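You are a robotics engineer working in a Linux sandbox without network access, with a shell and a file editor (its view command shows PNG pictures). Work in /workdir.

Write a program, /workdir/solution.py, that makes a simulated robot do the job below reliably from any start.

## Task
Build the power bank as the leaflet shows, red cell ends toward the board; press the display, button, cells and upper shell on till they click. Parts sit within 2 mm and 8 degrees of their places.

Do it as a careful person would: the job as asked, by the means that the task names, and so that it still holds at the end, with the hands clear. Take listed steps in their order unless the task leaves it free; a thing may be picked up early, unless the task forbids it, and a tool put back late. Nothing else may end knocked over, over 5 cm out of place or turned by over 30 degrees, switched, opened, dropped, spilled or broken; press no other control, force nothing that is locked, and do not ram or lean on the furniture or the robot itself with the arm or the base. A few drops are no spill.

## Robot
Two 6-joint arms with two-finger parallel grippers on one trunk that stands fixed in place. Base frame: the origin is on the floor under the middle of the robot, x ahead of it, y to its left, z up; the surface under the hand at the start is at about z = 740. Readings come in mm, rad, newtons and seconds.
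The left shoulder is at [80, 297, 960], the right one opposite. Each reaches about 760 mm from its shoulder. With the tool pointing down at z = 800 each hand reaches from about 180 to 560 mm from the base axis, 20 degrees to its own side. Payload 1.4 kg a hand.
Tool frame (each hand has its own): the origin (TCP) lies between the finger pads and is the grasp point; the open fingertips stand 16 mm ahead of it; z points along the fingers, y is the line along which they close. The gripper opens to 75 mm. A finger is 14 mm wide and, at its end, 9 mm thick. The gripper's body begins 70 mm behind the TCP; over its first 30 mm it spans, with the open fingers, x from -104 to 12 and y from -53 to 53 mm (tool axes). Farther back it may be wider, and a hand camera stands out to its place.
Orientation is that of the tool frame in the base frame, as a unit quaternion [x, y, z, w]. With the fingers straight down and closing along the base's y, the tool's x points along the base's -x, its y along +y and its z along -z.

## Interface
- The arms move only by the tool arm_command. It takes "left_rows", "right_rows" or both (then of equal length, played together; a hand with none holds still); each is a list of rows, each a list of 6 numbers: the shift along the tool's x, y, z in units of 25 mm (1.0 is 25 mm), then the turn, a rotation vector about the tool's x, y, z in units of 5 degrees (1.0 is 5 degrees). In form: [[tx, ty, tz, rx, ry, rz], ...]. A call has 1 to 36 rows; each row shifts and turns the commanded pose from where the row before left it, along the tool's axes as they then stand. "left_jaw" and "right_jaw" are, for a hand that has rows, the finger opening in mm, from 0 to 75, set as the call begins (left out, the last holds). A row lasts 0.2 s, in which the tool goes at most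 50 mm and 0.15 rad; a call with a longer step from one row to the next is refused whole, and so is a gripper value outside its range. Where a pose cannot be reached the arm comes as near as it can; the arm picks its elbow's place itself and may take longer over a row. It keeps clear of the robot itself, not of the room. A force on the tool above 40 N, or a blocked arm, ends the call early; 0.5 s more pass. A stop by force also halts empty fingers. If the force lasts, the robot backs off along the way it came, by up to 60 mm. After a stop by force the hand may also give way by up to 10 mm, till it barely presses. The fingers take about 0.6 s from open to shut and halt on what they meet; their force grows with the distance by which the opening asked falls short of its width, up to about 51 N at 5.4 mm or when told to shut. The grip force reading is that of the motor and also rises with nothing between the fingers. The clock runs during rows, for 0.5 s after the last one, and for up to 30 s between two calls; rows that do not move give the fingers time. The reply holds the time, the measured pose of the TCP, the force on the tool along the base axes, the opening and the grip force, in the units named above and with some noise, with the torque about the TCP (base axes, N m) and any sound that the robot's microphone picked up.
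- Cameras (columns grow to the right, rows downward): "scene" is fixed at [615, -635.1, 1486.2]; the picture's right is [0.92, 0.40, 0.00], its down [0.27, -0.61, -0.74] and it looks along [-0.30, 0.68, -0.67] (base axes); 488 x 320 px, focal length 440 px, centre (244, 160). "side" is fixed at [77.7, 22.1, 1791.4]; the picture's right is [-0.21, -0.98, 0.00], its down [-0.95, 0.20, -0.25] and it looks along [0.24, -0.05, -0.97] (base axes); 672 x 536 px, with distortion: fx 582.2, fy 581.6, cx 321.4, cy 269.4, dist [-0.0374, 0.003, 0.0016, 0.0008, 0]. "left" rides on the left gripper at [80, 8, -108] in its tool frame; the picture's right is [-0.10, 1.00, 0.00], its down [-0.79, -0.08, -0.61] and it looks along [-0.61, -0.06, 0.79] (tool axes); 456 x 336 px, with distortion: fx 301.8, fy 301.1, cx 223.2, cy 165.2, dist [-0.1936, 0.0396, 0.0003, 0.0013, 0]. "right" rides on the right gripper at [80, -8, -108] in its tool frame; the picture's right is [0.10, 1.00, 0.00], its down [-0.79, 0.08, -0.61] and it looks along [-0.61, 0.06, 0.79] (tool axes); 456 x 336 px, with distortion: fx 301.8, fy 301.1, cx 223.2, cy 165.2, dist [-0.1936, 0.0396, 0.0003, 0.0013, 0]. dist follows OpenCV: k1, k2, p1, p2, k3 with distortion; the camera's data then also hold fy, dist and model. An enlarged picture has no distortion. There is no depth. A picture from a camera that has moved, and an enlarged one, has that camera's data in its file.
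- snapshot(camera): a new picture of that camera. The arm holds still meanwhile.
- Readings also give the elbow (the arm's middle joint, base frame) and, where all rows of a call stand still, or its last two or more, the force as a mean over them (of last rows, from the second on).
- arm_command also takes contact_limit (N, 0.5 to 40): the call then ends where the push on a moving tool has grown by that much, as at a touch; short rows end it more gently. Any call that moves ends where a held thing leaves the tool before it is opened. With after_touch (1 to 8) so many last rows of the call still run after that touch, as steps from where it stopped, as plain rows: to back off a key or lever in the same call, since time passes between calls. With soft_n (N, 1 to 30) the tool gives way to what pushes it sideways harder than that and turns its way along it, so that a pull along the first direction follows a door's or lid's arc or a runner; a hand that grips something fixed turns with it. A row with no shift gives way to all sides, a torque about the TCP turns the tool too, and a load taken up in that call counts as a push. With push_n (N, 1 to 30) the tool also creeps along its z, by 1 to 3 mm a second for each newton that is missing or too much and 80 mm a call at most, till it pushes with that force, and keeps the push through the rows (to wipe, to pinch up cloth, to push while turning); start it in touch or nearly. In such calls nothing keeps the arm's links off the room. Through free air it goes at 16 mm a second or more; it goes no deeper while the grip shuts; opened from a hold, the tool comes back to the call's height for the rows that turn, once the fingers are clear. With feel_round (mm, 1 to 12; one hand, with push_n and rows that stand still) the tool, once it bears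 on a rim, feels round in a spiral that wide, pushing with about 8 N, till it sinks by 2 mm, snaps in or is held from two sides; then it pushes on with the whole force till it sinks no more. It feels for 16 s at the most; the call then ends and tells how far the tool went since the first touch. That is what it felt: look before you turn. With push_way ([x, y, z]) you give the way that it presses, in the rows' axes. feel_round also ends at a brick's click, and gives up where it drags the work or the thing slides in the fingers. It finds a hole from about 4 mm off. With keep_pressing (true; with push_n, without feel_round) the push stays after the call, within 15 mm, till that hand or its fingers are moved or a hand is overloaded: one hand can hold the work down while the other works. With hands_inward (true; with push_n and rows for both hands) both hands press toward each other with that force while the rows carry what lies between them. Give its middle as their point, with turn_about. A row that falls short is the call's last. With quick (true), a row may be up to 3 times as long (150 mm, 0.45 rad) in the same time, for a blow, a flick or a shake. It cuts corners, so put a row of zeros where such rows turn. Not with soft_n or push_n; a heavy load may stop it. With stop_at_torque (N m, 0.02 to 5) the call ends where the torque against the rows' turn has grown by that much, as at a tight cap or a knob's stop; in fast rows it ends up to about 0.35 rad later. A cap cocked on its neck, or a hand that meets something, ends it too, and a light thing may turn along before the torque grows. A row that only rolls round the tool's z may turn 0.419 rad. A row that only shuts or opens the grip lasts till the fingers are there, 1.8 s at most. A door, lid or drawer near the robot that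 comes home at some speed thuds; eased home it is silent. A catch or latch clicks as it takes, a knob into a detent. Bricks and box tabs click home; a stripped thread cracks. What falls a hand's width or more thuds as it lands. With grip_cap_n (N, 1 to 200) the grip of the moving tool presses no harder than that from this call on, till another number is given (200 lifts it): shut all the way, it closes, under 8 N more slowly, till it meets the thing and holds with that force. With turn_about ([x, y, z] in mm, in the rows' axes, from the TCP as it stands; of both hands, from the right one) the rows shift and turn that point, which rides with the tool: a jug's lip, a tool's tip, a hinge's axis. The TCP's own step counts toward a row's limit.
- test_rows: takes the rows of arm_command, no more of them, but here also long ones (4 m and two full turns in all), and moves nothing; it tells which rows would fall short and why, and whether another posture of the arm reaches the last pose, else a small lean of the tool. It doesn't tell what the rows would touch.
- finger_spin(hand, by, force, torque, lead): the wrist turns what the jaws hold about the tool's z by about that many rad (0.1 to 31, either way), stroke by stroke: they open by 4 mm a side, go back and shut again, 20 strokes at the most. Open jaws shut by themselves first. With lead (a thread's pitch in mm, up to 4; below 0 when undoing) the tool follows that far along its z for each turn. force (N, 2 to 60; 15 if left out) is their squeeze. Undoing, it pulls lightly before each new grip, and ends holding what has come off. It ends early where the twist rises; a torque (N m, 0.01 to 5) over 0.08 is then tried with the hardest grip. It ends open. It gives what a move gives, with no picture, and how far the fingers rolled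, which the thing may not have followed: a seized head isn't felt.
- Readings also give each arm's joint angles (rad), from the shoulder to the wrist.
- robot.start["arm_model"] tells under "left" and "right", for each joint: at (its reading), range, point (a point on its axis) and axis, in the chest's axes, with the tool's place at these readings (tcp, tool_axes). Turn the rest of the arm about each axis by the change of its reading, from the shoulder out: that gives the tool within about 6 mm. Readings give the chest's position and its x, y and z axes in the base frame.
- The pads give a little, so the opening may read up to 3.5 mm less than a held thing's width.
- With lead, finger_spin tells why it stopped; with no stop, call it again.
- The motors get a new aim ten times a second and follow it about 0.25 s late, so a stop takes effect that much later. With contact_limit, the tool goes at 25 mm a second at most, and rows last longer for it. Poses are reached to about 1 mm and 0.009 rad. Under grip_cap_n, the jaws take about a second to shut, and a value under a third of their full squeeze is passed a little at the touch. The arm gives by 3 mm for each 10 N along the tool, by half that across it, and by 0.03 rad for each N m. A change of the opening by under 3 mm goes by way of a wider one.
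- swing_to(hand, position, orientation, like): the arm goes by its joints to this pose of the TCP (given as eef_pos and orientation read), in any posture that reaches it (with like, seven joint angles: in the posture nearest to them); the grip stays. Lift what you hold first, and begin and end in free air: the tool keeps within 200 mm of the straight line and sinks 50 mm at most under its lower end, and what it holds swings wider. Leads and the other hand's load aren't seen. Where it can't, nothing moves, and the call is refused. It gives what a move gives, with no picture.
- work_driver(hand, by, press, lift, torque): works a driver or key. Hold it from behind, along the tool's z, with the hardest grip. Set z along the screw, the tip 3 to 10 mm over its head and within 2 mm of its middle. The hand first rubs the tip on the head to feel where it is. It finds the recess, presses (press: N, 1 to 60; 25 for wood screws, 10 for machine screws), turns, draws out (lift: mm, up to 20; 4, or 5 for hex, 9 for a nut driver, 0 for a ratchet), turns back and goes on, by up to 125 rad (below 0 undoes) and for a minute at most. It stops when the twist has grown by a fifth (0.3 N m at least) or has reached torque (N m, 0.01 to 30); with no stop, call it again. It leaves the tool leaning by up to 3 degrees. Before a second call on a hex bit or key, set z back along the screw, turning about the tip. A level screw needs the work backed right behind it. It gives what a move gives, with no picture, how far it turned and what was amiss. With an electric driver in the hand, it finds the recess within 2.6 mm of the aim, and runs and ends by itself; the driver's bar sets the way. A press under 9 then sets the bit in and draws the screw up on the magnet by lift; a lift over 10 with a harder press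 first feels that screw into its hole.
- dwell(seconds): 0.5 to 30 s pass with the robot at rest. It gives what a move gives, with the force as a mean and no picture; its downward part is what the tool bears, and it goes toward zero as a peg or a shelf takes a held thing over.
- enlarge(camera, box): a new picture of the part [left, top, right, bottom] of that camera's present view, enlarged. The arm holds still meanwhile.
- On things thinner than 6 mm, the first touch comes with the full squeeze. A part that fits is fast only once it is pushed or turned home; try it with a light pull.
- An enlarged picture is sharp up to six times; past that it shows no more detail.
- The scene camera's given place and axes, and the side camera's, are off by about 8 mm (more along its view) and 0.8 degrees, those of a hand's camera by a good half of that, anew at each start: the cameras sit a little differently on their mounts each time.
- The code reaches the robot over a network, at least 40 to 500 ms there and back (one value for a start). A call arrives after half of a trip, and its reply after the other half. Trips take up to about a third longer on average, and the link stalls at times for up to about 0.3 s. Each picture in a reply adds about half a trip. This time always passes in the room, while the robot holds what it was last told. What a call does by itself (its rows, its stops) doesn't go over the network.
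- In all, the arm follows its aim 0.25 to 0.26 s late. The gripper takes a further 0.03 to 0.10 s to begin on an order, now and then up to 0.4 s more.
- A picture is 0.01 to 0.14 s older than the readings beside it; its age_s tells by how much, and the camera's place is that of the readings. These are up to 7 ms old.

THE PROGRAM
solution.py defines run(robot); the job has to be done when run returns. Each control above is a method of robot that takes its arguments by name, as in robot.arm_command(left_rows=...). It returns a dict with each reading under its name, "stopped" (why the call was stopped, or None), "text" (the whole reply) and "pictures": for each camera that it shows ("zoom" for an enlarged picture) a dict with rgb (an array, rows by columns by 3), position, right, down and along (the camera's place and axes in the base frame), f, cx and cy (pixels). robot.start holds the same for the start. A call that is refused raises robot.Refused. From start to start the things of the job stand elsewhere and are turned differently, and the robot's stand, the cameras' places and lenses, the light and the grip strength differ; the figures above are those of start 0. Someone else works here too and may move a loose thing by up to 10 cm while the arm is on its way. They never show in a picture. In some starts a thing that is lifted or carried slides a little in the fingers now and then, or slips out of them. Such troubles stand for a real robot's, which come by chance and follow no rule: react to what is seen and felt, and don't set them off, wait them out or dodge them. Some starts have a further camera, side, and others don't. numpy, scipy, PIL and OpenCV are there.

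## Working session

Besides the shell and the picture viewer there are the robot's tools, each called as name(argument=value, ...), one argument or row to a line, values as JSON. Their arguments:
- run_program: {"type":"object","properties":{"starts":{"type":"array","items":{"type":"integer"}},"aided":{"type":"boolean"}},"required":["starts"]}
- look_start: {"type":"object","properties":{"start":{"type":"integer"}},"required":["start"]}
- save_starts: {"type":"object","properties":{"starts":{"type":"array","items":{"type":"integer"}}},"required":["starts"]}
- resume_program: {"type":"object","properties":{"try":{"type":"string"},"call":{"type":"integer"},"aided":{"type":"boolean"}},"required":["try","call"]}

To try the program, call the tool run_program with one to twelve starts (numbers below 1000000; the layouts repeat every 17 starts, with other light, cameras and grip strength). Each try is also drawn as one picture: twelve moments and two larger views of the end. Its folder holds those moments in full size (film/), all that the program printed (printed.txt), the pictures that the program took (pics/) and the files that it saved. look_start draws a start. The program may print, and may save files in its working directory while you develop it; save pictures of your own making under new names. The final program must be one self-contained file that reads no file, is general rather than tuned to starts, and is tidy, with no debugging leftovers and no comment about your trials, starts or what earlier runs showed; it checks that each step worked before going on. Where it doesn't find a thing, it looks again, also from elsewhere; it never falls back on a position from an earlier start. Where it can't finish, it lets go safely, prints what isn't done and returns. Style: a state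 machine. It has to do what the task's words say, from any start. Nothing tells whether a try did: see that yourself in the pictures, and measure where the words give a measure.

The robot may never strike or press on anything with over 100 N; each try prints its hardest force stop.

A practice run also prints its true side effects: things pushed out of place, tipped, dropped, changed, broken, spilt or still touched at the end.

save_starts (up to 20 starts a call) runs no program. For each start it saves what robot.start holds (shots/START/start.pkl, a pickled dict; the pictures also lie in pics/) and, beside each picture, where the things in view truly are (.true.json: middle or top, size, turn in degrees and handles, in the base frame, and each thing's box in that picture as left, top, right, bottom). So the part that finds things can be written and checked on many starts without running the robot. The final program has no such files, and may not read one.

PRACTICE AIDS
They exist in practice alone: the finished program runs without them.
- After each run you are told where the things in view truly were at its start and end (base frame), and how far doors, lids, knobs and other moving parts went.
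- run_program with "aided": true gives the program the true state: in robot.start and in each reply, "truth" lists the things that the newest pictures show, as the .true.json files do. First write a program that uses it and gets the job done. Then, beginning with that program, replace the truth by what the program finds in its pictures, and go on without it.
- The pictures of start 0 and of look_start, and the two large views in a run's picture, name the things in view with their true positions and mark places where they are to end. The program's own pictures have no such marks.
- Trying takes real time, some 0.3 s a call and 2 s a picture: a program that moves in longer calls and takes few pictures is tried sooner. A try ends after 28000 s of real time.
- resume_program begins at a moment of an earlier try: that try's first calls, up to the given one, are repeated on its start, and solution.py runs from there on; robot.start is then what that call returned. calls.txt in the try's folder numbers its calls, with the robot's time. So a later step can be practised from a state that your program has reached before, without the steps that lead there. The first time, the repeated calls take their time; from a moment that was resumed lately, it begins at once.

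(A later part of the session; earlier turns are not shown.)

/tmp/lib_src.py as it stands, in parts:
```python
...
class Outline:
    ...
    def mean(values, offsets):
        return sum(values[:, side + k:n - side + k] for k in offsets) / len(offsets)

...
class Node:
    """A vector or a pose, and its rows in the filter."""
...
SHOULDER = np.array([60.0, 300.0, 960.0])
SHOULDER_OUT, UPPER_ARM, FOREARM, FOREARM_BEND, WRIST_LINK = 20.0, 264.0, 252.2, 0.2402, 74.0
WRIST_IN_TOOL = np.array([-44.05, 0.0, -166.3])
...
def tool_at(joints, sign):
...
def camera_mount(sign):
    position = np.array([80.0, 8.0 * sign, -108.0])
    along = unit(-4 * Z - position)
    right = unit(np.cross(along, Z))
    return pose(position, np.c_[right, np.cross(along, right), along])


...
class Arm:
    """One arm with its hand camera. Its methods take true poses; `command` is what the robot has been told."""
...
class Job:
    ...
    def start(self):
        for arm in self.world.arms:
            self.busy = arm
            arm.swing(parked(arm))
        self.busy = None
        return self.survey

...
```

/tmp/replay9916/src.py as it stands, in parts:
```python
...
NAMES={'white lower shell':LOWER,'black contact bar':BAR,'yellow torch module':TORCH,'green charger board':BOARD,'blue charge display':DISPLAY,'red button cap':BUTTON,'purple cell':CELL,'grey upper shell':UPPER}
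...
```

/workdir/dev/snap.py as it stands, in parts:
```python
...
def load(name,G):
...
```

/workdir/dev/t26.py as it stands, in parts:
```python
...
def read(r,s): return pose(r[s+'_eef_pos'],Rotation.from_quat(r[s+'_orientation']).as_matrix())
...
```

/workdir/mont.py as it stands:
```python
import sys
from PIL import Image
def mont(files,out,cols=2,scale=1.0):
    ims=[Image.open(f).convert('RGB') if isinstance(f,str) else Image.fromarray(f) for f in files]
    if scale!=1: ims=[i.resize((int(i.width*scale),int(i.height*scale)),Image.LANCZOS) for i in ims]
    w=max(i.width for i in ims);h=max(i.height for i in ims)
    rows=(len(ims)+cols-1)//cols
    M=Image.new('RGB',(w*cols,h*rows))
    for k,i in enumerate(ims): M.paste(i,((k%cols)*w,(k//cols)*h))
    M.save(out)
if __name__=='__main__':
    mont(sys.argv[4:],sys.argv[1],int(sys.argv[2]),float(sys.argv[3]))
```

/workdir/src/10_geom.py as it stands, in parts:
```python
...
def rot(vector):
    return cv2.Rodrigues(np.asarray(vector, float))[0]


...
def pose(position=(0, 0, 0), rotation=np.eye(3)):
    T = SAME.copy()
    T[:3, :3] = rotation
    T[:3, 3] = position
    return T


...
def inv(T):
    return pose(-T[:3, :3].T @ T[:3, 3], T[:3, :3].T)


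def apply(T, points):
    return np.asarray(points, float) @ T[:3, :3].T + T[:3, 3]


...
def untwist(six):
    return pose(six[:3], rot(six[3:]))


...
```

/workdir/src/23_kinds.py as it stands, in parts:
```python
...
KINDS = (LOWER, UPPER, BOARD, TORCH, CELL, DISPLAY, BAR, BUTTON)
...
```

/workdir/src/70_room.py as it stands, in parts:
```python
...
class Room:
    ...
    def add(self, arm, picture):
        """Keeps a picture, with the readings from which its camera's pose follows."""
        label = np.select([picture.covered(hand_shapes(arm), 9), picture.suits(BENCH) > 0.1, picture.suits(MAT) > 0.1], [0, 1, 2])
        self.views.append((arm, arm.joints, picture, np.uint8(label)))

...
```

```bash
cd /workdir/dev; cat > t29.py <<'EOF'
"""t29.py RUN: arm faults fitted to the true places, against the filter's"""
exec(open('/workdir/dev/lib.py').read())
from map2 import truths
import re
run=sys.argv[1];L=int(re.search(r'start(\d+)',run)[1])%17
st,R=pickle.load(open('/workdir/runs/%s/replies.pkl'%run,'rb'));log=pickle.load(open('/workdir/runs/%s/log.pkl'%run,'rb'))
tr=[np.array(t['centre'],float) for t in truths(L) if t['name'] in NAMES];KN={k.name:k for k in KINDS}
def joints(call,side):
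    sg=1 if side=='left' else -1
    a=next(r[side+'_joint angles'] for n,_,r in R[:call][::-1] if isinstance(r,dict) and side+'_joint angles' in r)
    return np.array([-sg*a[0],a[1],a[3],a[4],sg*(math.pi/2-a[5]),-sg*a[6]])
first=min(int(l.split()[0]) for l in open('/workdir/runs/%s/notes.txt'%run) if 'at grip' in l)
print([l.strip() for l in open('/workdir/runs/%s/notes.txt'%run) if 'offsets' in l], st['chest position'])
for side in('left','right'):
    sg=1 if side=='left' else -1;D=[];gone=set()
    for e in log:
        me=e['things'][e['me']]
        if me and me[2]: gone.add(e['me'])
        if e['kind']=='lower shell' and e['call']>first or e['me'] in gone or e['side']!=side or not e['ok'] or e['call']>int(sys.argv[2]): continue
        m=apply(e['T'],KN[e['kind']].shape.middle);c=min(tr,key=lambda c:np.linalg.norm(c-m))
        if np.linalg.norm(c-m)<35: D.append((joints(e['call'],side),apply(inv(e['eye']),m),c,e['call'],m))
    def bend(p,j):
        A=Arm.__new__(Arm);A.offsets=Node(p[:6],0);A.sag=Node(p[6:10],0);return A.bend(j)
    def err(p): return np.array([apply(tool_at(j+bend(p,j),sg)@camera_mount(sg)@untwist(p[10:]),l)-c for j,l,c,_,_ in D])
    sig=np.array([.025,.025,.025,.04,.04,.045,.02,.02,.02,.03,3.5,3.5,5,.005,.005,.005])
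    p=least_squares(lambda p:np.r_[err(p).ravel()/2,p/sig],np.zeros(16),loss='soft_l1').x
    print(side,len(D),'offsets',(p[:6]*1e3).round(),'sag',(p[6:10]*1e3).round(),'mount',p[10:13],'rms',err(p).std(0),'belief err',np.mean([d[4]-d[2] for d in D],0))
    for d,r in zip(D,err(p)):
        if d[2][0]>690 and d[3]>100: print(d[3],d[0],r,d[4]-d[2])
EOF
cat > map2.py <<'EOF'
import glob,json
def truths(n):
    out={}
    for f in glob.glob('/workdir/shots/%d/pics/*.true.json'%n):
        for t in json.load(open(f))['things']:
            if 'centre' in t: out[(t['name'],tuple(t['centre']))]=t
    return list(out.values())
EOF
python3 t29.py 027_start123 616
```

```text
['628 left offsets [-8.0, -14.0, 13.0, -73.0, 27.0, -20.0] sag [17.7, -34.5, 5.5, -11.1]', '628 right offsets [-18.0, 5.0, -12.0, -5.0, 20.0, -33.0] sag [7.3, -18.2, 23.0, -20.4]'] [-0.5, 0.0, 959.2]
left 38 offsets [  13.  -22.  103. -121.   45.  -16.] sag [ 10. -96. 100.   6.] mount [ -3.47  12.54 -23.72] rms [3.58 4.2  4.25] belief err [16.09 -3.05 -1.08]
577 [-0.43  1.15  0.99  0.15 -0.24 -0.13] [-8.04  3.98 -1.43] [ 17.19 -13.02  -2.2 ]
579 [-0.41  1.41  0.57  0.3  -0.23 -0.13] [-0.5 -0.4  0.2] [ 20.89 -16.59  -1.35]
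581 [-0.41  1.41  0.58  0.29 -0.19 -0.09] [ 0.76 -1.46  1.04] [ 21.87 -18.35  -0.02]
583 [-0.41  1.41  0.59  0.28 -0.19 -0.09] [ 0.46 -1.   -0.33] [ 21.32 -17.    -2.23]
585 [-0.41  1.42  0.59  0.28 -0.19 -0.1 ] [ 0.94 -1.13 -0.4 ] [ 21.8  -17.4   -1.05]
587 [-0.41  1.44  0.51  0.32 -0.19 -0.09] [ 2.49 -2.24  0.98] [ 22.92 -18.66   0.26]
605 [-0.36  0.73  1.27  0.7  -0.08 -0.07] [ 5.89 -4.52 -6.44] [ 27.7  -19.66  -7.47]
608 [-0.4   1.15  1.02  0.11 -0.13 -0.07] [-0.56  0.16 -4.57] [ 25.51 -19.69  -3.2 ]
610 [-0.4   1.35  0.7   0.2  -0.13 -0.06] [ 2.38  0.2  -1.33] [ 25.53 -18.75  -1.51]
612 [-0.4   1.33  0.74  0.21 -0.13 -0.05] [ 3.89  0.54 -1.05] [ 26.99 -18.72  -2.39]
614 [-0.4   1.34  0.72  0.2  -0.14 -0.05] [ 3.95 -0.31 -0.2 ] [ 26.74 -20.06  -1.56]
right 37 offsets [ 12.  -7.  -3.  -1.  15. -28.] sag [  9. -26.  80.   1.] mount [-2.21  1.07 -0.76] rms [1.86 1.18 1.42] belief err [11.35 -8.17 -0.91]
105 [0.37 0.56 1.01 1.33 0.08 0.38] [ 0.52  3.34 -0.29] [14.83 -7.66  0.08]
```

```bash
cd /workdir/dev; cat > t30.py <<'EOF'
"""t30.py RUNS: which further arm faults explain the true places"""
exec(open('/workdir/dev/lib.py').read())
from map2 import truths
import re
KN={k.name:k for k in KINDS}
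def data(d,side):
    L=int(re.search(r'start(\d+)',d)[1])%17;sg=1 if side=='left' else -1
    st,R=pickle.load(open(d+'/replies.pkl','rb'));log=pickle.load(open(d+'/log.pkl','rb'))
    tr=[np.array(t['centre'],float) for t in truths(L) if t['name'] in NAMES]
    def joints(call):
        a=next(r[side+'_joint angles'] for n,_,r in R[:call][::-1] if isinstance(r,dict) and side+'_joint angles' in r)
        return np.array([-sg*a[0],a[1],a[3],a[4],sg*(math.pi/2-a[5]),-sg*a[6]])
    grips=[int(l.split()[0]) for l in open(d+'/notes.txt') if 'at grip' in l];D=[];gone=set();last=None
    for e in log:
        me=e['things'][e['me']]
        if last is not None and any(last['call']<g<=e['call'] for g in grips): gone|={last['me'],0}
        last=e
        if me and me[2]: gone.add(e['me'])
        if e['me'] in gone or e['side']!=side or not e['ok'] or e['support']<.7: continue
        m=apply(e['T'],KN[e['kind']].shape.middle);c=min(tr,key=lambda c:np.linalg.norm(c-m))
        if np.linalg.norm(c-m)<40: D.append((joints(e['call']),apply(inv(e['eye']),m),c,e['call'],m))
    return D
def fk(j,sg,x):
    az,sh,el,wr,ti,ro=j;fore,pitch=sh+el-FOREARM_BEND,sh+el+wr;l1,l2,l3=UPPER_ARM+x[0],FOREARM+x[1],WRIST_LINK+x[2]
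    out=SHOULDER_OUT+l1*math.sin(sh)+l2*math.sin(fore)+l3*math.sin(pitch);up=l1*math.cos(sh)+l2*math.cos(fore)+l3*math.cos(pitch)
    ax=rot((0,0,az))@rot((0,pitch,0))@rot((ti,0,0))@rot((0,0,ro));c=np.array([out*math.cos(az),out*math.sin(az),up])
    return pose(SHOULDER*(1,sg,1)+x[3:6],rot((x[6],x[7],0)))@pose(c-ax@WRIST_IN_TOOL,ax)
def bend(p,j):
    A=Arm.__new__(Arm);A.offsets=Node(p[:6],0);A.sag=Node(p[6:10],0);return A.bend(j)
def fit(D,sg,extra):
    def err(p): return np.array([apply(fk(j*(1+p[25:31])+bend(p,j)-p[25:31]*(0,.7,1.4,.9,0,0),sg,p[16:24])@camera_mount(sg)@untwist(p[10:16]),l*(1+p[24]))-c for j,l,c,_,_ in D])
    sig=np.r_[.025,.025,.025,.04,.04,.045,.02,.02,.02,.03,3.5,3.5,5,.005,.005,.005,np.full(15,1e-7)]
    for k,v in extra.items(): sig[k[0]:k[1]]=v
    r=least_squares(lambda u:np.r_[err(u*sig).ravel()/2,u],np.zeros(31),loss='soft_l1');return r.x*sig,r.cost,err(r.x*sig)
if __name__=='__main__':
  for pat in sys.argv[2:]:
   for d in sorted(glob.glob('/workdir/runs/'+pat)):
    side=sys.argv[1];D=data(d,side);sg=1 if side=='left' else -1;print(d[-12:],len(D),'belief err',np.mean([x[4]-x[2] for x in D],0))
    for name,ex in dict(none={},links={(16,19):10},base={(19,22):15},tilt={(22,24):.03},scale={(24,25):.05},gain={(25,31):.05}).items():
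        p,c,e=fit(D,sg,ex);print('  %-6s cost %.0f'%(name,c),e.std(0).round(1),(p[:10]*1e3).round().astype(int),p[10:13].round(),*[p[a:b].round(3).tolist() for a,b in ex])
EOF
python3 t30.py left 027_start123 024_start89
```

```text
027_start123 37 belief err [16.06 -3.31 -1.08]
  none   cost 125 [3.6 4.2 4.4] [  13  -23  103 -122   45  -16    9  -88   93    6] [ -3.  13. -24.]
  links  cost 94 [3.3 2.7 4. ] [ 14 -21  12 -64  57 -13  26 -16  -5  -8] [-8. -0. -5.] [-10.789, -8.078, -9.813]
  base   cost 60 [3.4 1.5 2.8] [ 16  -3  15 -88  34 -21  -9   0  24  13] [ -2.   3. -16.] [-18.958, 1.369, -6.595]
  tilt   cost 113 [3.9 2.3 4.3] [  9 -87  76 -98  39 -17  -6 -95 125  38] [ -0.   6. -24.] [0.03, 0.076]
  scale  cost 121 [3.9 4.3 3.9] [  13  -17  109 -131   45  -15    4  -95  105   17] [ -4.  13. -22.] [-0.011]
  gain   cost 78 [3.5 1.5 3.7] [  20    6    9  -13   41  -20 -127    8   35    3] [  1.  -0. -10.] [0.045, 0.085, -0.028, -0.066, 0.036, 0.019]
/024_start89 28 belief err [ 5.02 -7.21 -0.52]
  none   cost 91 [3.7 3.7 3.7] [   8   -3   63  -86   42  -21   19 -124   62  -19] [-1. 13. -6.]
  links  cost 79 [3.6 3.  3.6] [  8  -2   6 -50  51 -21  25 -68  -3 -23] [-2.  8.  0.] [-8.342, -3.213, -1.142]
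  base   cost 41 [2.7 1.5 2.4] [ 12  22  -4 -78  36 -23  -8 -21   1  -5] [-0.  8. -3.] [-17.024, 2.901, -3.99]
  tilt   cost 74 [3.9 2.1 3. ] [   1  -45   22  -53   54  -33   16 -163   87    9] [ 4. 11. -7.] [0.054, 0.053]
  scale  cost 85 [3.5 3.8 3.4] [   7    0   75 -106   39  -20   12 -105   38  -12] [-2. 15. -5.] [-0.013]
  gain   cost 58 [3.3 1.8 3.3] [ 19  12  29 -52  41 -18 -97 -12   2  -1] [ 2.  6. -0.] [0.039, 0.077, -0.021, -0.024, -0.01, 0.019]
```

```bash
cd /workdir/dev; python3 - <<'EOF'
exec(open('lib.py').read())
for n in (0,4,6,14):
    st=pickle.load(open('../shots/%d/start.pkl'%n,'rb'))
    for side,sg in(('left',1),('right',-1)):
        a=st[side+'_joint angles'];j=np.array([-sg*a[0],a[1],a[3],a[4],sg*(math.pi/2-a[5]),-sg*a[6]])
        m=st['arm_model'][side];J=m['joints'] if isinstance(m,dict) and 'joints' in m else m
        print(n,side,(tool_at(j,sg)[:3,3]-st[side+'_eef_pos']).round(1),st['chest position'],J[0]['point'],J[1]['point'])
EOF
python3 t30.py right 027_start123 | head -4;  python3 t30.py left '027_start1[23][0125]' | grep -v "links\|tilt\|scale"
```

```text
027_start123 34 belief err [11.29 -7.94 -0.89]
  none   cost 25 [1.9 1.2 1.4] [ 12  -8  -2  -1  15 -28  11 -25  77  -2] [-2.  1. -1.]
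  links  cost 23 [1.8 1.4 1.2] [ 11  -4 -18  10  11 -29  14 -24  41   6] [-3.  2. -3.] [-4.191, -0.587, 2.08]
  base   cost 21 [1.8 1.2 1.1] [  7  -4 -16   5  16 -34   8 -21  43   1] [-2.  3. -3.] [-3.761, 0.083, -6.24]
027_start120 52 belief err [-3.41 -5.54 -0.4 ]
  none   cost 52 [2.2 1.9 1.7] [ 14   0 -30  51   5 -28   3  23  15 -64] [ 0. -1.  1.]
  base   cost 36 [2.  1.2 1.5] [  5 -17  -5  50  12 -31  18 -15  18 -22] [ 1.  4. -3.] [7.711, 3.141, -5.98]
  gain   cost 36 [2.1 1.2 1.2] [  4  -6 -31  49  -1 -29   3  42  27  -4] [-0. -0.  3.] [-0.019, 0.011, 0.012, 0.003, -0.049, -0.006]
027_start121 25 belief err [ 1.57  5.37 -0.7 ]
  none   cost 17 [1.5 0.9 1.9] [ -5  -6  11  -6 -12  16   5   0  18  -3] [ 2. -0.  3.]
  base   cost 16 [1.5 0.9 1.9] [ -5  -9   9  -1 -11  16   7  -4  10  -1] [2. 2. 0.] [0.807, 0.421, -4.819]
  gain   cost 16 [1.5 1.  1.9] [ -9  -5   4   0 -13  14   0  10  22  -1] [ 2. -0.  4.] [-0.007, 0.007, 0.004, -0.004, -0.006, -0.005]
027_start122 43 belief err [ 3.96  8.   -0.34]
  none   cost 41 [1.6 1.  2.7] [15  0  0  0 35 69 10 -4 27  4] [-1.  1. -0.]
  base   cost 40 [1.5 1.  2.7] [ 14  -5   5   2  35  68  14 -10  26   1] [-1.  2. -2.] [1.66, -0.455, -3.34]
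  gain   cost 38 [1.6 0.9 2.5] [ 9  2  3 -7 33 67 -1 12 28 -1] [-1.  1. -2.] [-0.008, 0.013, 0.004, 0.001, -0.004, -0.001]
027_start125 42 belief err [  4.78 -10.71  -0.56]
  none   cost 87 [3.  3.3 3. ] [ 12  -7  24 -39  53 -27  12 -38   4  13] [1. 1. 3.]
  base   cost 43 [2.2 1.6 2.2] [ 10  22 -38 -24  53 -32  -1   6  -9  -9] [-1.  1. 10.] [-14.279, 6.723, -0.145]
  gain   cost 62 [3.1 1.9 2.4] [ 24  -8  38 -53  54 -32 -25  10  10   1] [-0.  3.  5.] [0.032, 0.042, 0.002, 0.021, 0.029, -0.001]
027_start130 26 belief err [11.96  7.92 -0.82]
  none   cost 31 [1.7 1.6 2.2] [ -1 -28  37 -44  11  34  13 -20  45  21] [-2.  2.  7.]
  base   cost 22 [1.5 1.3 1.7] [  6 -21   7 -29   7  40   7  -6  11   4] [-3.  9.  5.] [-10.237, -2.798, -11.946]
  gain   cost 24 [1.9 1.3 1.9] [  0 -11  12 -16  13  33 -43   1  15   2] [-3. -0.  9.] [-0.002, 0.039, -0.011, -0.024, 0.022, 0.001]
027_start131 33 belief err [-4.19  2.91 -0.19]
  none   cost 43 [2.1 2.3 2. ] [ -6  20 -54  61 -43 -25  -7  61  -3 -49] [-5. -1.  1.]
  base   cost 31 [2.3 1.5 1.9] [ -6 -15  -6  58 -41 -23  11  16   3 -27] [-4.  1. -3.] [9.527, -2.574, -6.263]
  gain   cost 28 [2.3 1.5 1.8] [-14  -6 -23  36 -43 -19  45  20  13  -2] [-5. -0.  1.] [-0.022, -0.034, 0.004, 0.008, -0.024, 0.008]
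027_start132 10 belief err [10.95  8.34 -1.79]
  none   cost 18 [2.5 2.8 3. ] [-13   4  -3   6 -25  74   3   1   3  -2] [ 1.  0. -1.]
  base   cost 17 [2.4 2.5 3.2] [-19   2   0   5 -23  70   6   1   4  -1] [ 0. -1. -3.] [4.889, 3.542, 0.131]
  gain   cost 17 [2.3 2.5 2.9] [-27   5   1   5 -26  66  -1  -2   0  -1] [ 0. -1. -2.] [-0.045, 0.012, 0.003, -0.007, -0.013, -0.029]Traceback (most recent call last):
  File "<stdin>", line 6, in <module>
KeyError: 'arm_model'
```

```bash
cd /workdir; ls; wc -l src/*; ls runs | tail -15
```

```text
dev
mont.py
pics
runs
shots
snaps
solution.py
src
start0
tmp
    97 src/10_geom.py
    96 src/20_shapes.py
    76 src/22_models.py
   111 src/23_kinds.py
    36 src/25_palette.py
   246 src/30_vision.py
    74 src/40_belief.py
   259 src/50_arm.py
   201 src/60_world.py
   262 src/65_search.py
   146 src/70_room.py
   236 src/80_plan.py
   400 src/90_job.py
  2240 total
025_start91
026_start106
026_start72
026_start89
027_start120
027_start121
027_start122
027_start123
027_start125
027_start128
027_start129
027_start130
027_start131
027_start132
027_start133
```

```bash
cd /workdir; cat src/10_geom.py src/40_belief.py src/50_arm.py
```

```text
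import contextlib
import itertools
import math
from collections import Counter
from dataclasses import dataclass, replace

import cv2
import numpy as np
from scipy.linalg import block_diag
from scipy.spatial import ConvexHull
from scipy.spatial.transform import Rotation

# ---------------------------------------------------------------------------
# Poses: 4 x 4 matrices, in mm and rad
# ---------------------------------------------------------------------------

X, Y, Z = np.eye(3)
SAME = np.eye(4)
DEG = math.pi / 180


def rot(vector):
    return cv2.Rodrigues(np.asarray(vector, float))[0]


def rotvec(matrix):
    (xx, xy, xz), (yx, yy, yz), (zx, zy, zz) = matrix[:3, :3].tolist()
    axis, cosine = (zy - yz, xz - zx, yx - xy), xx + yy + zz - 1
    if cosine < -1.8:
        return Rotation.from_matrix(matrix[:3, :3]).as_rotvec()
    sine = math.hypot(*axis) + 1e-300
    return np.array(axis) * (math.atan2(sine, cosine) / sine)


def pose(position=(0, 0, 0), rotation=np.eye(3)):
    T = SAME.copy()
    T[:3, :3] = rotation
    T[:3, 3] = position
    return T


def shift(x=0.0, y=0.0, z=0.0):
    return pose((x, y, z))


def turn(axis, angle):
    return pose(rotation=rot(np.asarray(axis, float) * angle))


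def about(point, axis, angle):
    return pose(point) @ turn(axis, angle) @ pose(-point)


def inv(T):
    return pose(-T[:3, :3].T @ T[:3, 3], T[:3, :3].T)


def apply(T, points):
    return np.asarray(points, float) @ T[:3, :3].T + T[:3, 3]


def twist(T):
    """A pose as six numbers: its shift and its rotation vector."""
    return np.concatenate([T[:3, 3], rotvec(T)])


def untwist(six):
    return pose(six[:3], rot(six[3:]))


def unit(vector):
    return np.asarray(vector, float) / np.linalg.norm(vector)


def wrap(angle):
    return (angle + math.pi) % (2 * math.pi) - math.pi


def heading(vector):
    return math.atan2(vector[1], vector[0])


def angle_between(a, b):
    return math.acos(np.clip(unit(a) @ unit(b), -1, 1))


def rotation_onto(a, b):
    """The least rotation that takes direction a to direction b."""
    axis = np.cross(a, b)
    size = np.linalg.norm(axis)
    return rot(axis / size * angle_between(a, b)) if size > 1e-9 else np.eye(3)


def distance(A, B):
    return float(np.linalg.norm(A[:3, 3] - B[:3, 3]))


# ---------------------------------------------------------------------------
# What is known, and how well: one Kalman filter for the arms' faults and the things' poses
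# ---------------------------------------------------------------------------

@dataclass(eq=False)
class Node:
    """A vector or a pose, and its rows in the filter."""
    value: np.ndarray
    span: slice


def nudged(value, step):
    return value @ untwist(step) if value.ndim == 2 else value + step


def difference(a, b):
    return twist(inv(a) @ b) if a.ndim == 2 else b - a


class Belief:
    def __init__(self):
        self.nodes, self.cov = [], np.zeros((0, 0))

    def add(self, value, sigma):
        node = Node(value, slice(len(self.cov), len(self.cov) + len(sigma)))
        self.nodes.append(node)
        self.cov = block_diag(self.cov, np.diag(np.square(sigma)))
        return node

    def loosen(self, node, spread, keep=1.0):
        """Adds to a node's doubts, given as sigmas or as a covariance, and keeps a share of the old ones."""
        self.cov[node.span] *= keep
        self.cov[:, node.span] *= keep
        self.cov[node.span, node.span] += spread if np.ndim(spread) == 2 else np.diag(np.square(spread))

    def slopes(self, function):
        """A function of the nodes: its value, and how that changes with each row of the filter."""
        base, small = function(), 1e-5
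        slopes = np.zeros((len(difference(base, base)), len(self.cov)))
        for node in self.nodes:
            value, size = node.value, node.span.stop - node.span.start
            node.value = nudged(value, small * np.sqrt(np.arange(1, size + 1)))
            if not np.array_equal(function(), base):
                for row, step in enumerate(small * np.eye(size), node.span.start):
                    node.value = nudged(value, step)
                    slopes[:, row] = difference(base, function()) / small
            node.value = value
        return base, slopes

    def spread(self, function):
        slopes = self.slopes(function)[1]
        return slopes @ self.cov @ slopes.T

    def assign(self, node, function):
        """Gives a node the value of a function of the nodes, with all its doubts."""
        node.value, slopes = self.slopes(function)
        change = np.eye(len(self.cov))
        change[node.span] = slopes
        self.cov = change @ self.cov @ change.T

    def observe(self, error, information, pull=0.0):
        """Takes in that the vector e = error() costs e @ information @ e / 2 - pull @ e."""
        before, step = [node.value for node in self.nodes], np.zeros(len(self.cov))
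        for _ in range(3):
            value, slopes = self.slopes(error)
            shared = self.cov @ slopes.T
            gain = shared @ np.linalg.inv(np.eye(len(value)) + information @ slopes @ shared)
            step = gain @ (pull - information @ (value - slopes @ step))
            for node, old in zip(self.nodes, before):
                node.value = nudged(old, step[node.span])
        self.cov -= gain @ information @ shared.T
        self.cov = (self.cov + self.cov.T) / 2


# ---------------------------------------------------------------------------
# The arms. Joints: azimuth, shoulder, elbow, wrist pitch, wrist tilt, roll
# ---------------------------------------------------------------------------

SHOULDER = np.array([60.0, 300.0, 960.0])
SHOULDER_OUT, UPPER_ARM, FOREARM, FOREARM_BEND, WRIST_LINK = 20.0, 264.0, 252.2, 0.2402, 74.0
WRIST_IN_TOOL = np.array([-44.05, 0.0, -166.3])
JOINT_LOW = np.array([-2.4, -1.45, 0.55, -1.45, -1.4, -1.95])
JOINT_HIGH = np.array([2.4, 1.95, 2.95, 1.45, 1.4, 1.95])
EASY_ELBOW = 1.15     # an arm that is stretched farther is hard to steer
JOINT_DRAG = np.array([0, 0.013, 0.010, 0.010, 0, 0])
DITHER = np.array([0.02, 0, 0, 0, 0.035, 0.04])
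PLAY = np.array([1.2, 1.2, 1.2, 0.005, 0.005, 0.005])
MOST_TRIM = np.array([10, 10, 14, 0.05, 0.05, 0.05])
SETTLE_DROP = 25.0
CLEAR_HEIGHT = 870.0
OPEN = 75.0


def hand_pose(position, yaw=0.0, lean=0.0):
    """Fingers down and the camera toward the robot; a lean above zero points the fingers away from the camera."""
    return pose(position) @ turn(Z, yaw) @ turn(Y, math.pi - lean)


def tool_at(joints, sign):
    azimuth, shoulder, elbow, wrist, tilt, roll = joints.tolist()
    fore, pitch = shoulder + elbow - FOREARM_BEND, shoulder + elbow + wrist
    out = SHOULDER_OUT + UPPER_ARM * math.sin(shoulder) + FOREARM * math.sin(fore) + WRIST_LINK * math.sin(pitch)
    up = UPPER_ARM * math.cos(shoulder) + FOREARM * math.cos(fore) + WRIST_LINK * math.cos(pitch)
    axes = rot((0, 0, azimuth)) @ rot((0, pitch, 0)) @ rot((tilt, 0, 0)) @ rot((0, 0, roll))
    centre = SHOULDER * (1, sign, 1) + (out * math.cos(azimuth), out * math.sin(azimuth), up)
    return pose(centre - axes @ WRIST_IN_TOOL, axes)


def joints_for(T, sign):
    """The joints that bring the tool to a pose, or as near as the stretched arm comes; for one pose or many."""
    x, z = T[..., :3, 0], T[..., :3, 2]
    centre = T[..., :3, 3] + T[..., :3, :3] @ WRIST_IN_TOOL - SHOULDER * (1, sign, 1)
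    azimuth = np.arctan2(centre[..., 1], centre[..., 0])
    c, s = np.cos(azimuth), np.sin(azimuth)
    pitch = np.arctan2(z[..., 0] * c + z[..., 1] * s, z[..., 2]) % (2 * math.pi)
    tilt = np.arcsin(np.clip(z[..., 0] * s - z[..., 1] * c, -1, 1))
    out = np.hypot(centre[..., 0], centre[..., 1]) - SHOULDER_OUT - WRIST_LINK * np.sin(pitch)
    up = centre[..., 2] - WRIST_LINK * np.cos(pitch)
    bend = np.arccos(np.clip((out ** 2 + up ** 2 - UPPER_ARM ** 2 - FOREARM ** 2) / (2 * UPPER_ARM * FOREARM), -1, 1))
    shoulder = np.arctan2(out, up) - np.arctan2(FOREARM * np.sin(bend), UPPER_ARM + FOREARM * np.cos(bend))
    elbow = bend + FOREARM_BEND
    unrolled = np.stack([np.cos(pitch) * c, np.cos(pitch) * s, -np.sin(pitch)], -1)
    roll = np.arctan2((np.cross(unrolled, x) * z).sum(-1), (unrolled * x).sum(-1))
    return np.stack([azimuth, shoulder, elbow, pitch - shoulder - elbow, tilt, roll], -1)


def camera_mount(sign):
    position = np.array([80.0, 8.0 * sign, -108.0])
    along = unit(-4 * Z - position)
    right = unit(np.cross(along, Z))
    return pose(position, np.c_[right, np.cross(along, right), along])


def between(A, B, step=30.0, angle=0.12):
    """Poses on the straight way from A to B, B included."""
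    way, swing = B[:3, 3] - A[:3, 3], rotvec(inv(A) @ B)
    count = max(1, math.ceil(max(np.linalg.norm(way) / step, np.linalg.norm(swing) / angle)))
    return [pose(A[:3, 3] + way * k / count, A[:3, :3] @ rot(swing * k / count)) for k in range(1, count + 1)]


class Blocked(Exception):
    """A move was stopped on its way."""


class Arm:
    """One arm with its hand camera. Its methods take true poses; `command` is what the robot has been told."""

    def __init__(self, robot, belief, side):
        self.robot, self.belief, self.side = robot, belief, side
        self.sign = 1 if side == "left" else -1
        self.lens = robot.start["pictures"][side]
        self.size = np.array(np.shape(self.lens["rgb"])[1::-1])
        self.offsets = belief.add(np.zeros(6), [0.025, 0.025, 0.025, 0.04, 0.04, 0.045])
        self.sag = belief.add(np.zeros(4), [0.02, 0.02, 0.02, 0.03])
        self.play = belief.add(np.eye(4), PLAY)
        self.mount = belief.add(camera_mount(self.sign), [3.5, 3.5, 5, 0.005, 0.005, 0.005])
        self.balance = self.joints = None
        self.trim = np.zeros(6)
        self.clicked = self.knows_fingers = False
        self.take(robot.start)
        self.command = tool_at(self.joints, self.sign)

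    def take(self, reply):
        """Takes in a reply's readings. The farther the arm has gone, the less holds of what was known of its play."""
        a = reply[self.side + "_joint angles"]
        joints = np.array([-self.sign * a[0], a[1], a[3], a[4], self.sign * (math.pi / 2 - a[5]), -self.sign * a[6]])
        if self.joints is not None:
            keep = math.exp(-np.linalg.norm((joints - self.joints) * (4, 4, 3, 2, 2, 1)))
            self.play.value = untwist(keep * twist(self.play.value))
            self.belief.loosen(self.play, PLAY * math.sqrt(1.08 - keep ** 2), keep)
        self.joints, self.width, self.push = joints, reply[self.side + "_width"], reply[self.side + "_force"][2]
        self.listen(reply)

    def listen(self, reply):
        heard = " ".join(line for line in reply["text"].splitlines() if line.startswith("heard"))
        self.clicked |= "snap" in heard or "click" in heard

    def bend(self, joints):
        """By how much the true joints differ from their readings."""
        _, shoulder, elbow, wrist, tilt, _ = joints.tolist()
        hand = 0.5 * math.sin(shoulder + elbow + wrist)
        fore = hand + 0.85 * math.sin(shoulder + elbow - FOREARM_BEND) - 0.7
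        levers = np.array([fore + 0.9 * math.sin(shoulder) - 0.5, fore, hand, 0.3 * math.sin(tilt)])
        return self.offsets.value + np.r_[0, self.sag.value * levers, 0]

    def pose(self):
        return tool_at(self.joints + self.bend(self.joints), self.sign) @ self.play.value

    def eye(self):
        return self.pose() @ self.mount.value

    def reach_cost(self, poses):
        """Low where the arm has room to move about these poses, endless where it cannot take them."""
        joints = joints_for(poses, self.sign)
        readings = joints - self.offsets.value
        spare = np.minimum(readings - JOINT_LOW, JOINT_HIGH - readings).min(-1)
        possible = (spare > 0) & (joints[..., 2] > JOINT_LOW[2]) & (poses[..., 1, 3] * self.sign > -140)
        stretch = np.clip((EASY_ELBOW - readings[..., 2]) / 0.16, 0, None)
        return np.where(possible, np.clip(1 - spare / 0.2, 0, 1) ** 2 + stretch ** 2, np.inf)

    def reading_for(self, T, sinking=0):
        """The read pose for a true one, with what friction takes while the tool sinks (1), rises (-1) or rests (0)."""
        joints = joints_for(T, self.sign)
        drag = JOINT_DRAG * np.tanh((joints_for(shift(z=-1) @ T, self.sign) - joints) / 4e-4)
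        return tool_at(joints - self.bend(joints) + sinking * drag, self.sign)

    def aim(self, T, sinking=0, lead=None):
        """The command for a true pose."""
        lead = self.trim if lead is None else lead
        command = shift(*lead[:3]) @ self.reading_for(T, sinking) @ pose(rotation=rot(lead[3:]))
        return tool_at(np.clip(joints_for(command, self.sign), JOINT_LOW - 0.04, JOINT_HIGH + 0.04), self.sign)

    def lead(self):
        """How far the command lies ahead of the tool: a shift along the base's axes and a turn about the tool's."""
        read = self.reading_for(self.pose())
        return np.r_[self.command[:3, 3] - read[:3, 3], rotvec(inv(read) @ self.command)]

    def retrim(self, gain=1.0):
        """After settling, learns how far the command has to lie from where the tool is to be."""
        self.trim = np.clip(self.trim + gain * (self.lead() - self.trim), -MOST_TRIM, MOST_TRIM)

    def rows(self, commands):
        steps = [twist(inv(A) @ B) for A, B in zip([self.command, *commands], commands)]
        return {self.side + "_rows": (steps / np.repeat([25, 5 * DEG], 3)).tolist()}

    def can_follow(self, commands, onward=None):
        """Asks whether these commands are in reach and, with a pose to go on to, the way there and the swaying on it."""
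        some = commands[::-1 - len(commands) // 30][::-1]
        for T in () if onward is None else (some[-1], self.aim(onward)):
            some += [tool_at(joints_for(T, self.sign) + sway * DITHER, self.sign) for sway in (-1, 1)]
        return "every row is in reach" in self.robot.test_rows(**self.rows(some))["text"]

    def send(self, commands, **options):
        steps = []
        for T in commands:
            steps += between(steps[-1] if steps else self.command, T, 40, 0.145)
        for first in range(0, len(steps), 36):
            some = steps[first:first + 36]
            reply = self.robot.arm_command(**self.rows(some), **options)
            self.command = some[-1]
            self.take(reply)
            if reply["stopped"] or "out of reach" in reply["text"]:
                raise Blocked(f"the {self.side} arm was stopped: {reply['stopped'] or 'out of reach'}")

    def swing(self, T):
        """Goes to a pose in free air by the joints; the command is then known exactly again."""
        command = self.aim(T)
        self.take(self.robot.swing_to(hand=self.side, position=command[:3, 3].tolist(),
                                      orientation=Rotation.from_matrix(command[:3, :3]).as_quat().tolist()))
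        self.command = command

    def back_off(self):
        """After a stop, at which the robot has changed its command: gets clear and finds the command again."""
        outward = unit((self.pose()[:3, 3] - SHOULDER * (1, self.sign, 1)) * (1, 1, 0))
        rise = np.clip(CLEAR_HEIGHT - self.pose()[2, 3], 0, 60)
        for way in (rise * Z, 30 * (X + Z), 30 * (outward + Z), 30 * (Z - outward), 40 * X):
            self.command = tool_at(self.joints, self.sign)
            with contextlib.suppress(Blocked):
                self.send([shift(*way * share) @ self.command for share in (0.1, 0.3, 0.6, 1, 1)])
            with contextlib.suppress(self.robot.Refused):
                return self.swing(self.pose())

    def settle(self, T):
        """Comes down onto a pose, swaying less and less, so that friction leaves the arm alike each time.

        Like all fine moves, it ends with the strain taken off the joints, which would else creep on.
        """
        rests = 1 - np.arange(25) / 24
        sinking = [joints_for(self.aim(shift(z=SETTLE_DROP * rest) @ T, 1), self.sign) for rest in rests]
        sways = [tool_at(joints + DITHER * rests[k] * (-1) ** (k // 2), self.sign) for k, joints in enumerate(sinking)]
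        self.send(sways + 2 * sways[-1:] + [self.aim(T)])

    def move_down(self, depth, step=2.5):
        """Goes on straight down from a settled pose, or, for a depth below zero, straight up."""
        here, lead = self.pose(), self.lead()
        goal = shift(z=-depth) @ here
        path = [self.aim(T, math.copysign(1, depth), lead) for T in [here] + between(here, goal, step)]
        self.send(path + 2 * path[-1:] + [self.aim(goal, 0, lead)])

    def lower_to(self, height):
        """Goes down till the tool is at this height or something holds it back; gives the mm that are left."""
        top, sent = self.pose()[2, 3], 0.0
        friction = max(np.linalg.norm(self.pose()[:2, 3] - SHOULDER[:2] * (1, self.sign)) / 50, 8)
        while (left := self.pose()[2, 3] - height) > 0.8 and sent - (top - height - left) < friction:
            step = left - 2 if left > 6 else max(left, 1.5)
            self.move_down(step)
            sent += step
        return left

    def lift_to(self, height):
        """Goes straight up till the tool is at least at this height."""
        for _ in range(3):
            if (left := height - self.pose()[2, 3]) > 0:
                self.move_down(-left - 6, 4)

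    def press(self, force, lowest):
        """Pushes down till a click is heard, the force is reached or the tool has sunk too far; then eases off."""
        lead = self.lead()
        command = self.aim(self.pose(), 1, lead)
        for depth in np.arange(3, 3 * force, 3):
            if self.clicked or self.push > force or self.pose()[2, 3] < lowest:
                break
            self.send([shift(z=-depth) @ command] * 2)
        self.send(between(self.command, self.aim(self.pose(), 0, lead), 8))

    def jaws(self, width, force=200):
        self.send([self.command], **{self.side + "_jaw": float(np.clip(width, 0, OPEN))}, grip_cap_n=force)

    def pixels(self, points):
        """Where points lie in the camera's own, distorted view, in shares of its width and height."""
        local = apply(inv(self.eye()), points)
        flat = np.clip(local[:, :2] / np.maximum(local[:, 2:], 20), -1, 1)
        square = (flat ** 2).sum(1, keepdims=True)
        k1, k2 = self.lens.get("dist", np.zeros(2))[:2]
        return ((self.lens["cx"], self.lens["cy"]) + self.lens["f"] * flat * (1 + k1 * square + k2 * square ** 2)) / self.size

    def picture(self, points=None, margin=0.0):
        """A new picture, enlarged so far that it just shows these points and so many mm about them."""
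        middle, share = np.full(2, 0.5), 1.0
        if points is not None:
            pad = margin * self.lens["f"] / max(np.median(apply(inv(self.eye()), points)[:, 2]), 20) / self.size
            low, high = np.clip(self.pixels(points).min(0) - pad, 0, 1), np.clip(self.pixels(points).max(0) + pad, 0, 1)
            share = max((high - low).max(), 0.2)
            middle = np.clip((low + high) / 2, share / 2, 1 - share / 2)
        frame = np.rint(np.r_[(middle - share / 2) * self.size, (middle + share / 2) * self.size]).astype(int)
        reply = self.robot.enlarge(camera=self.side, box=frame.tolist())
        self.listen(reply)
        data = reply["pictures"]["zoom"]
        if self.balance is None:
            self.balance = bench_tone(data["rgb"])
        return Picture(data, USUAL_BENCH_TONE if self.balance is None else self.balance, self.eye())
```

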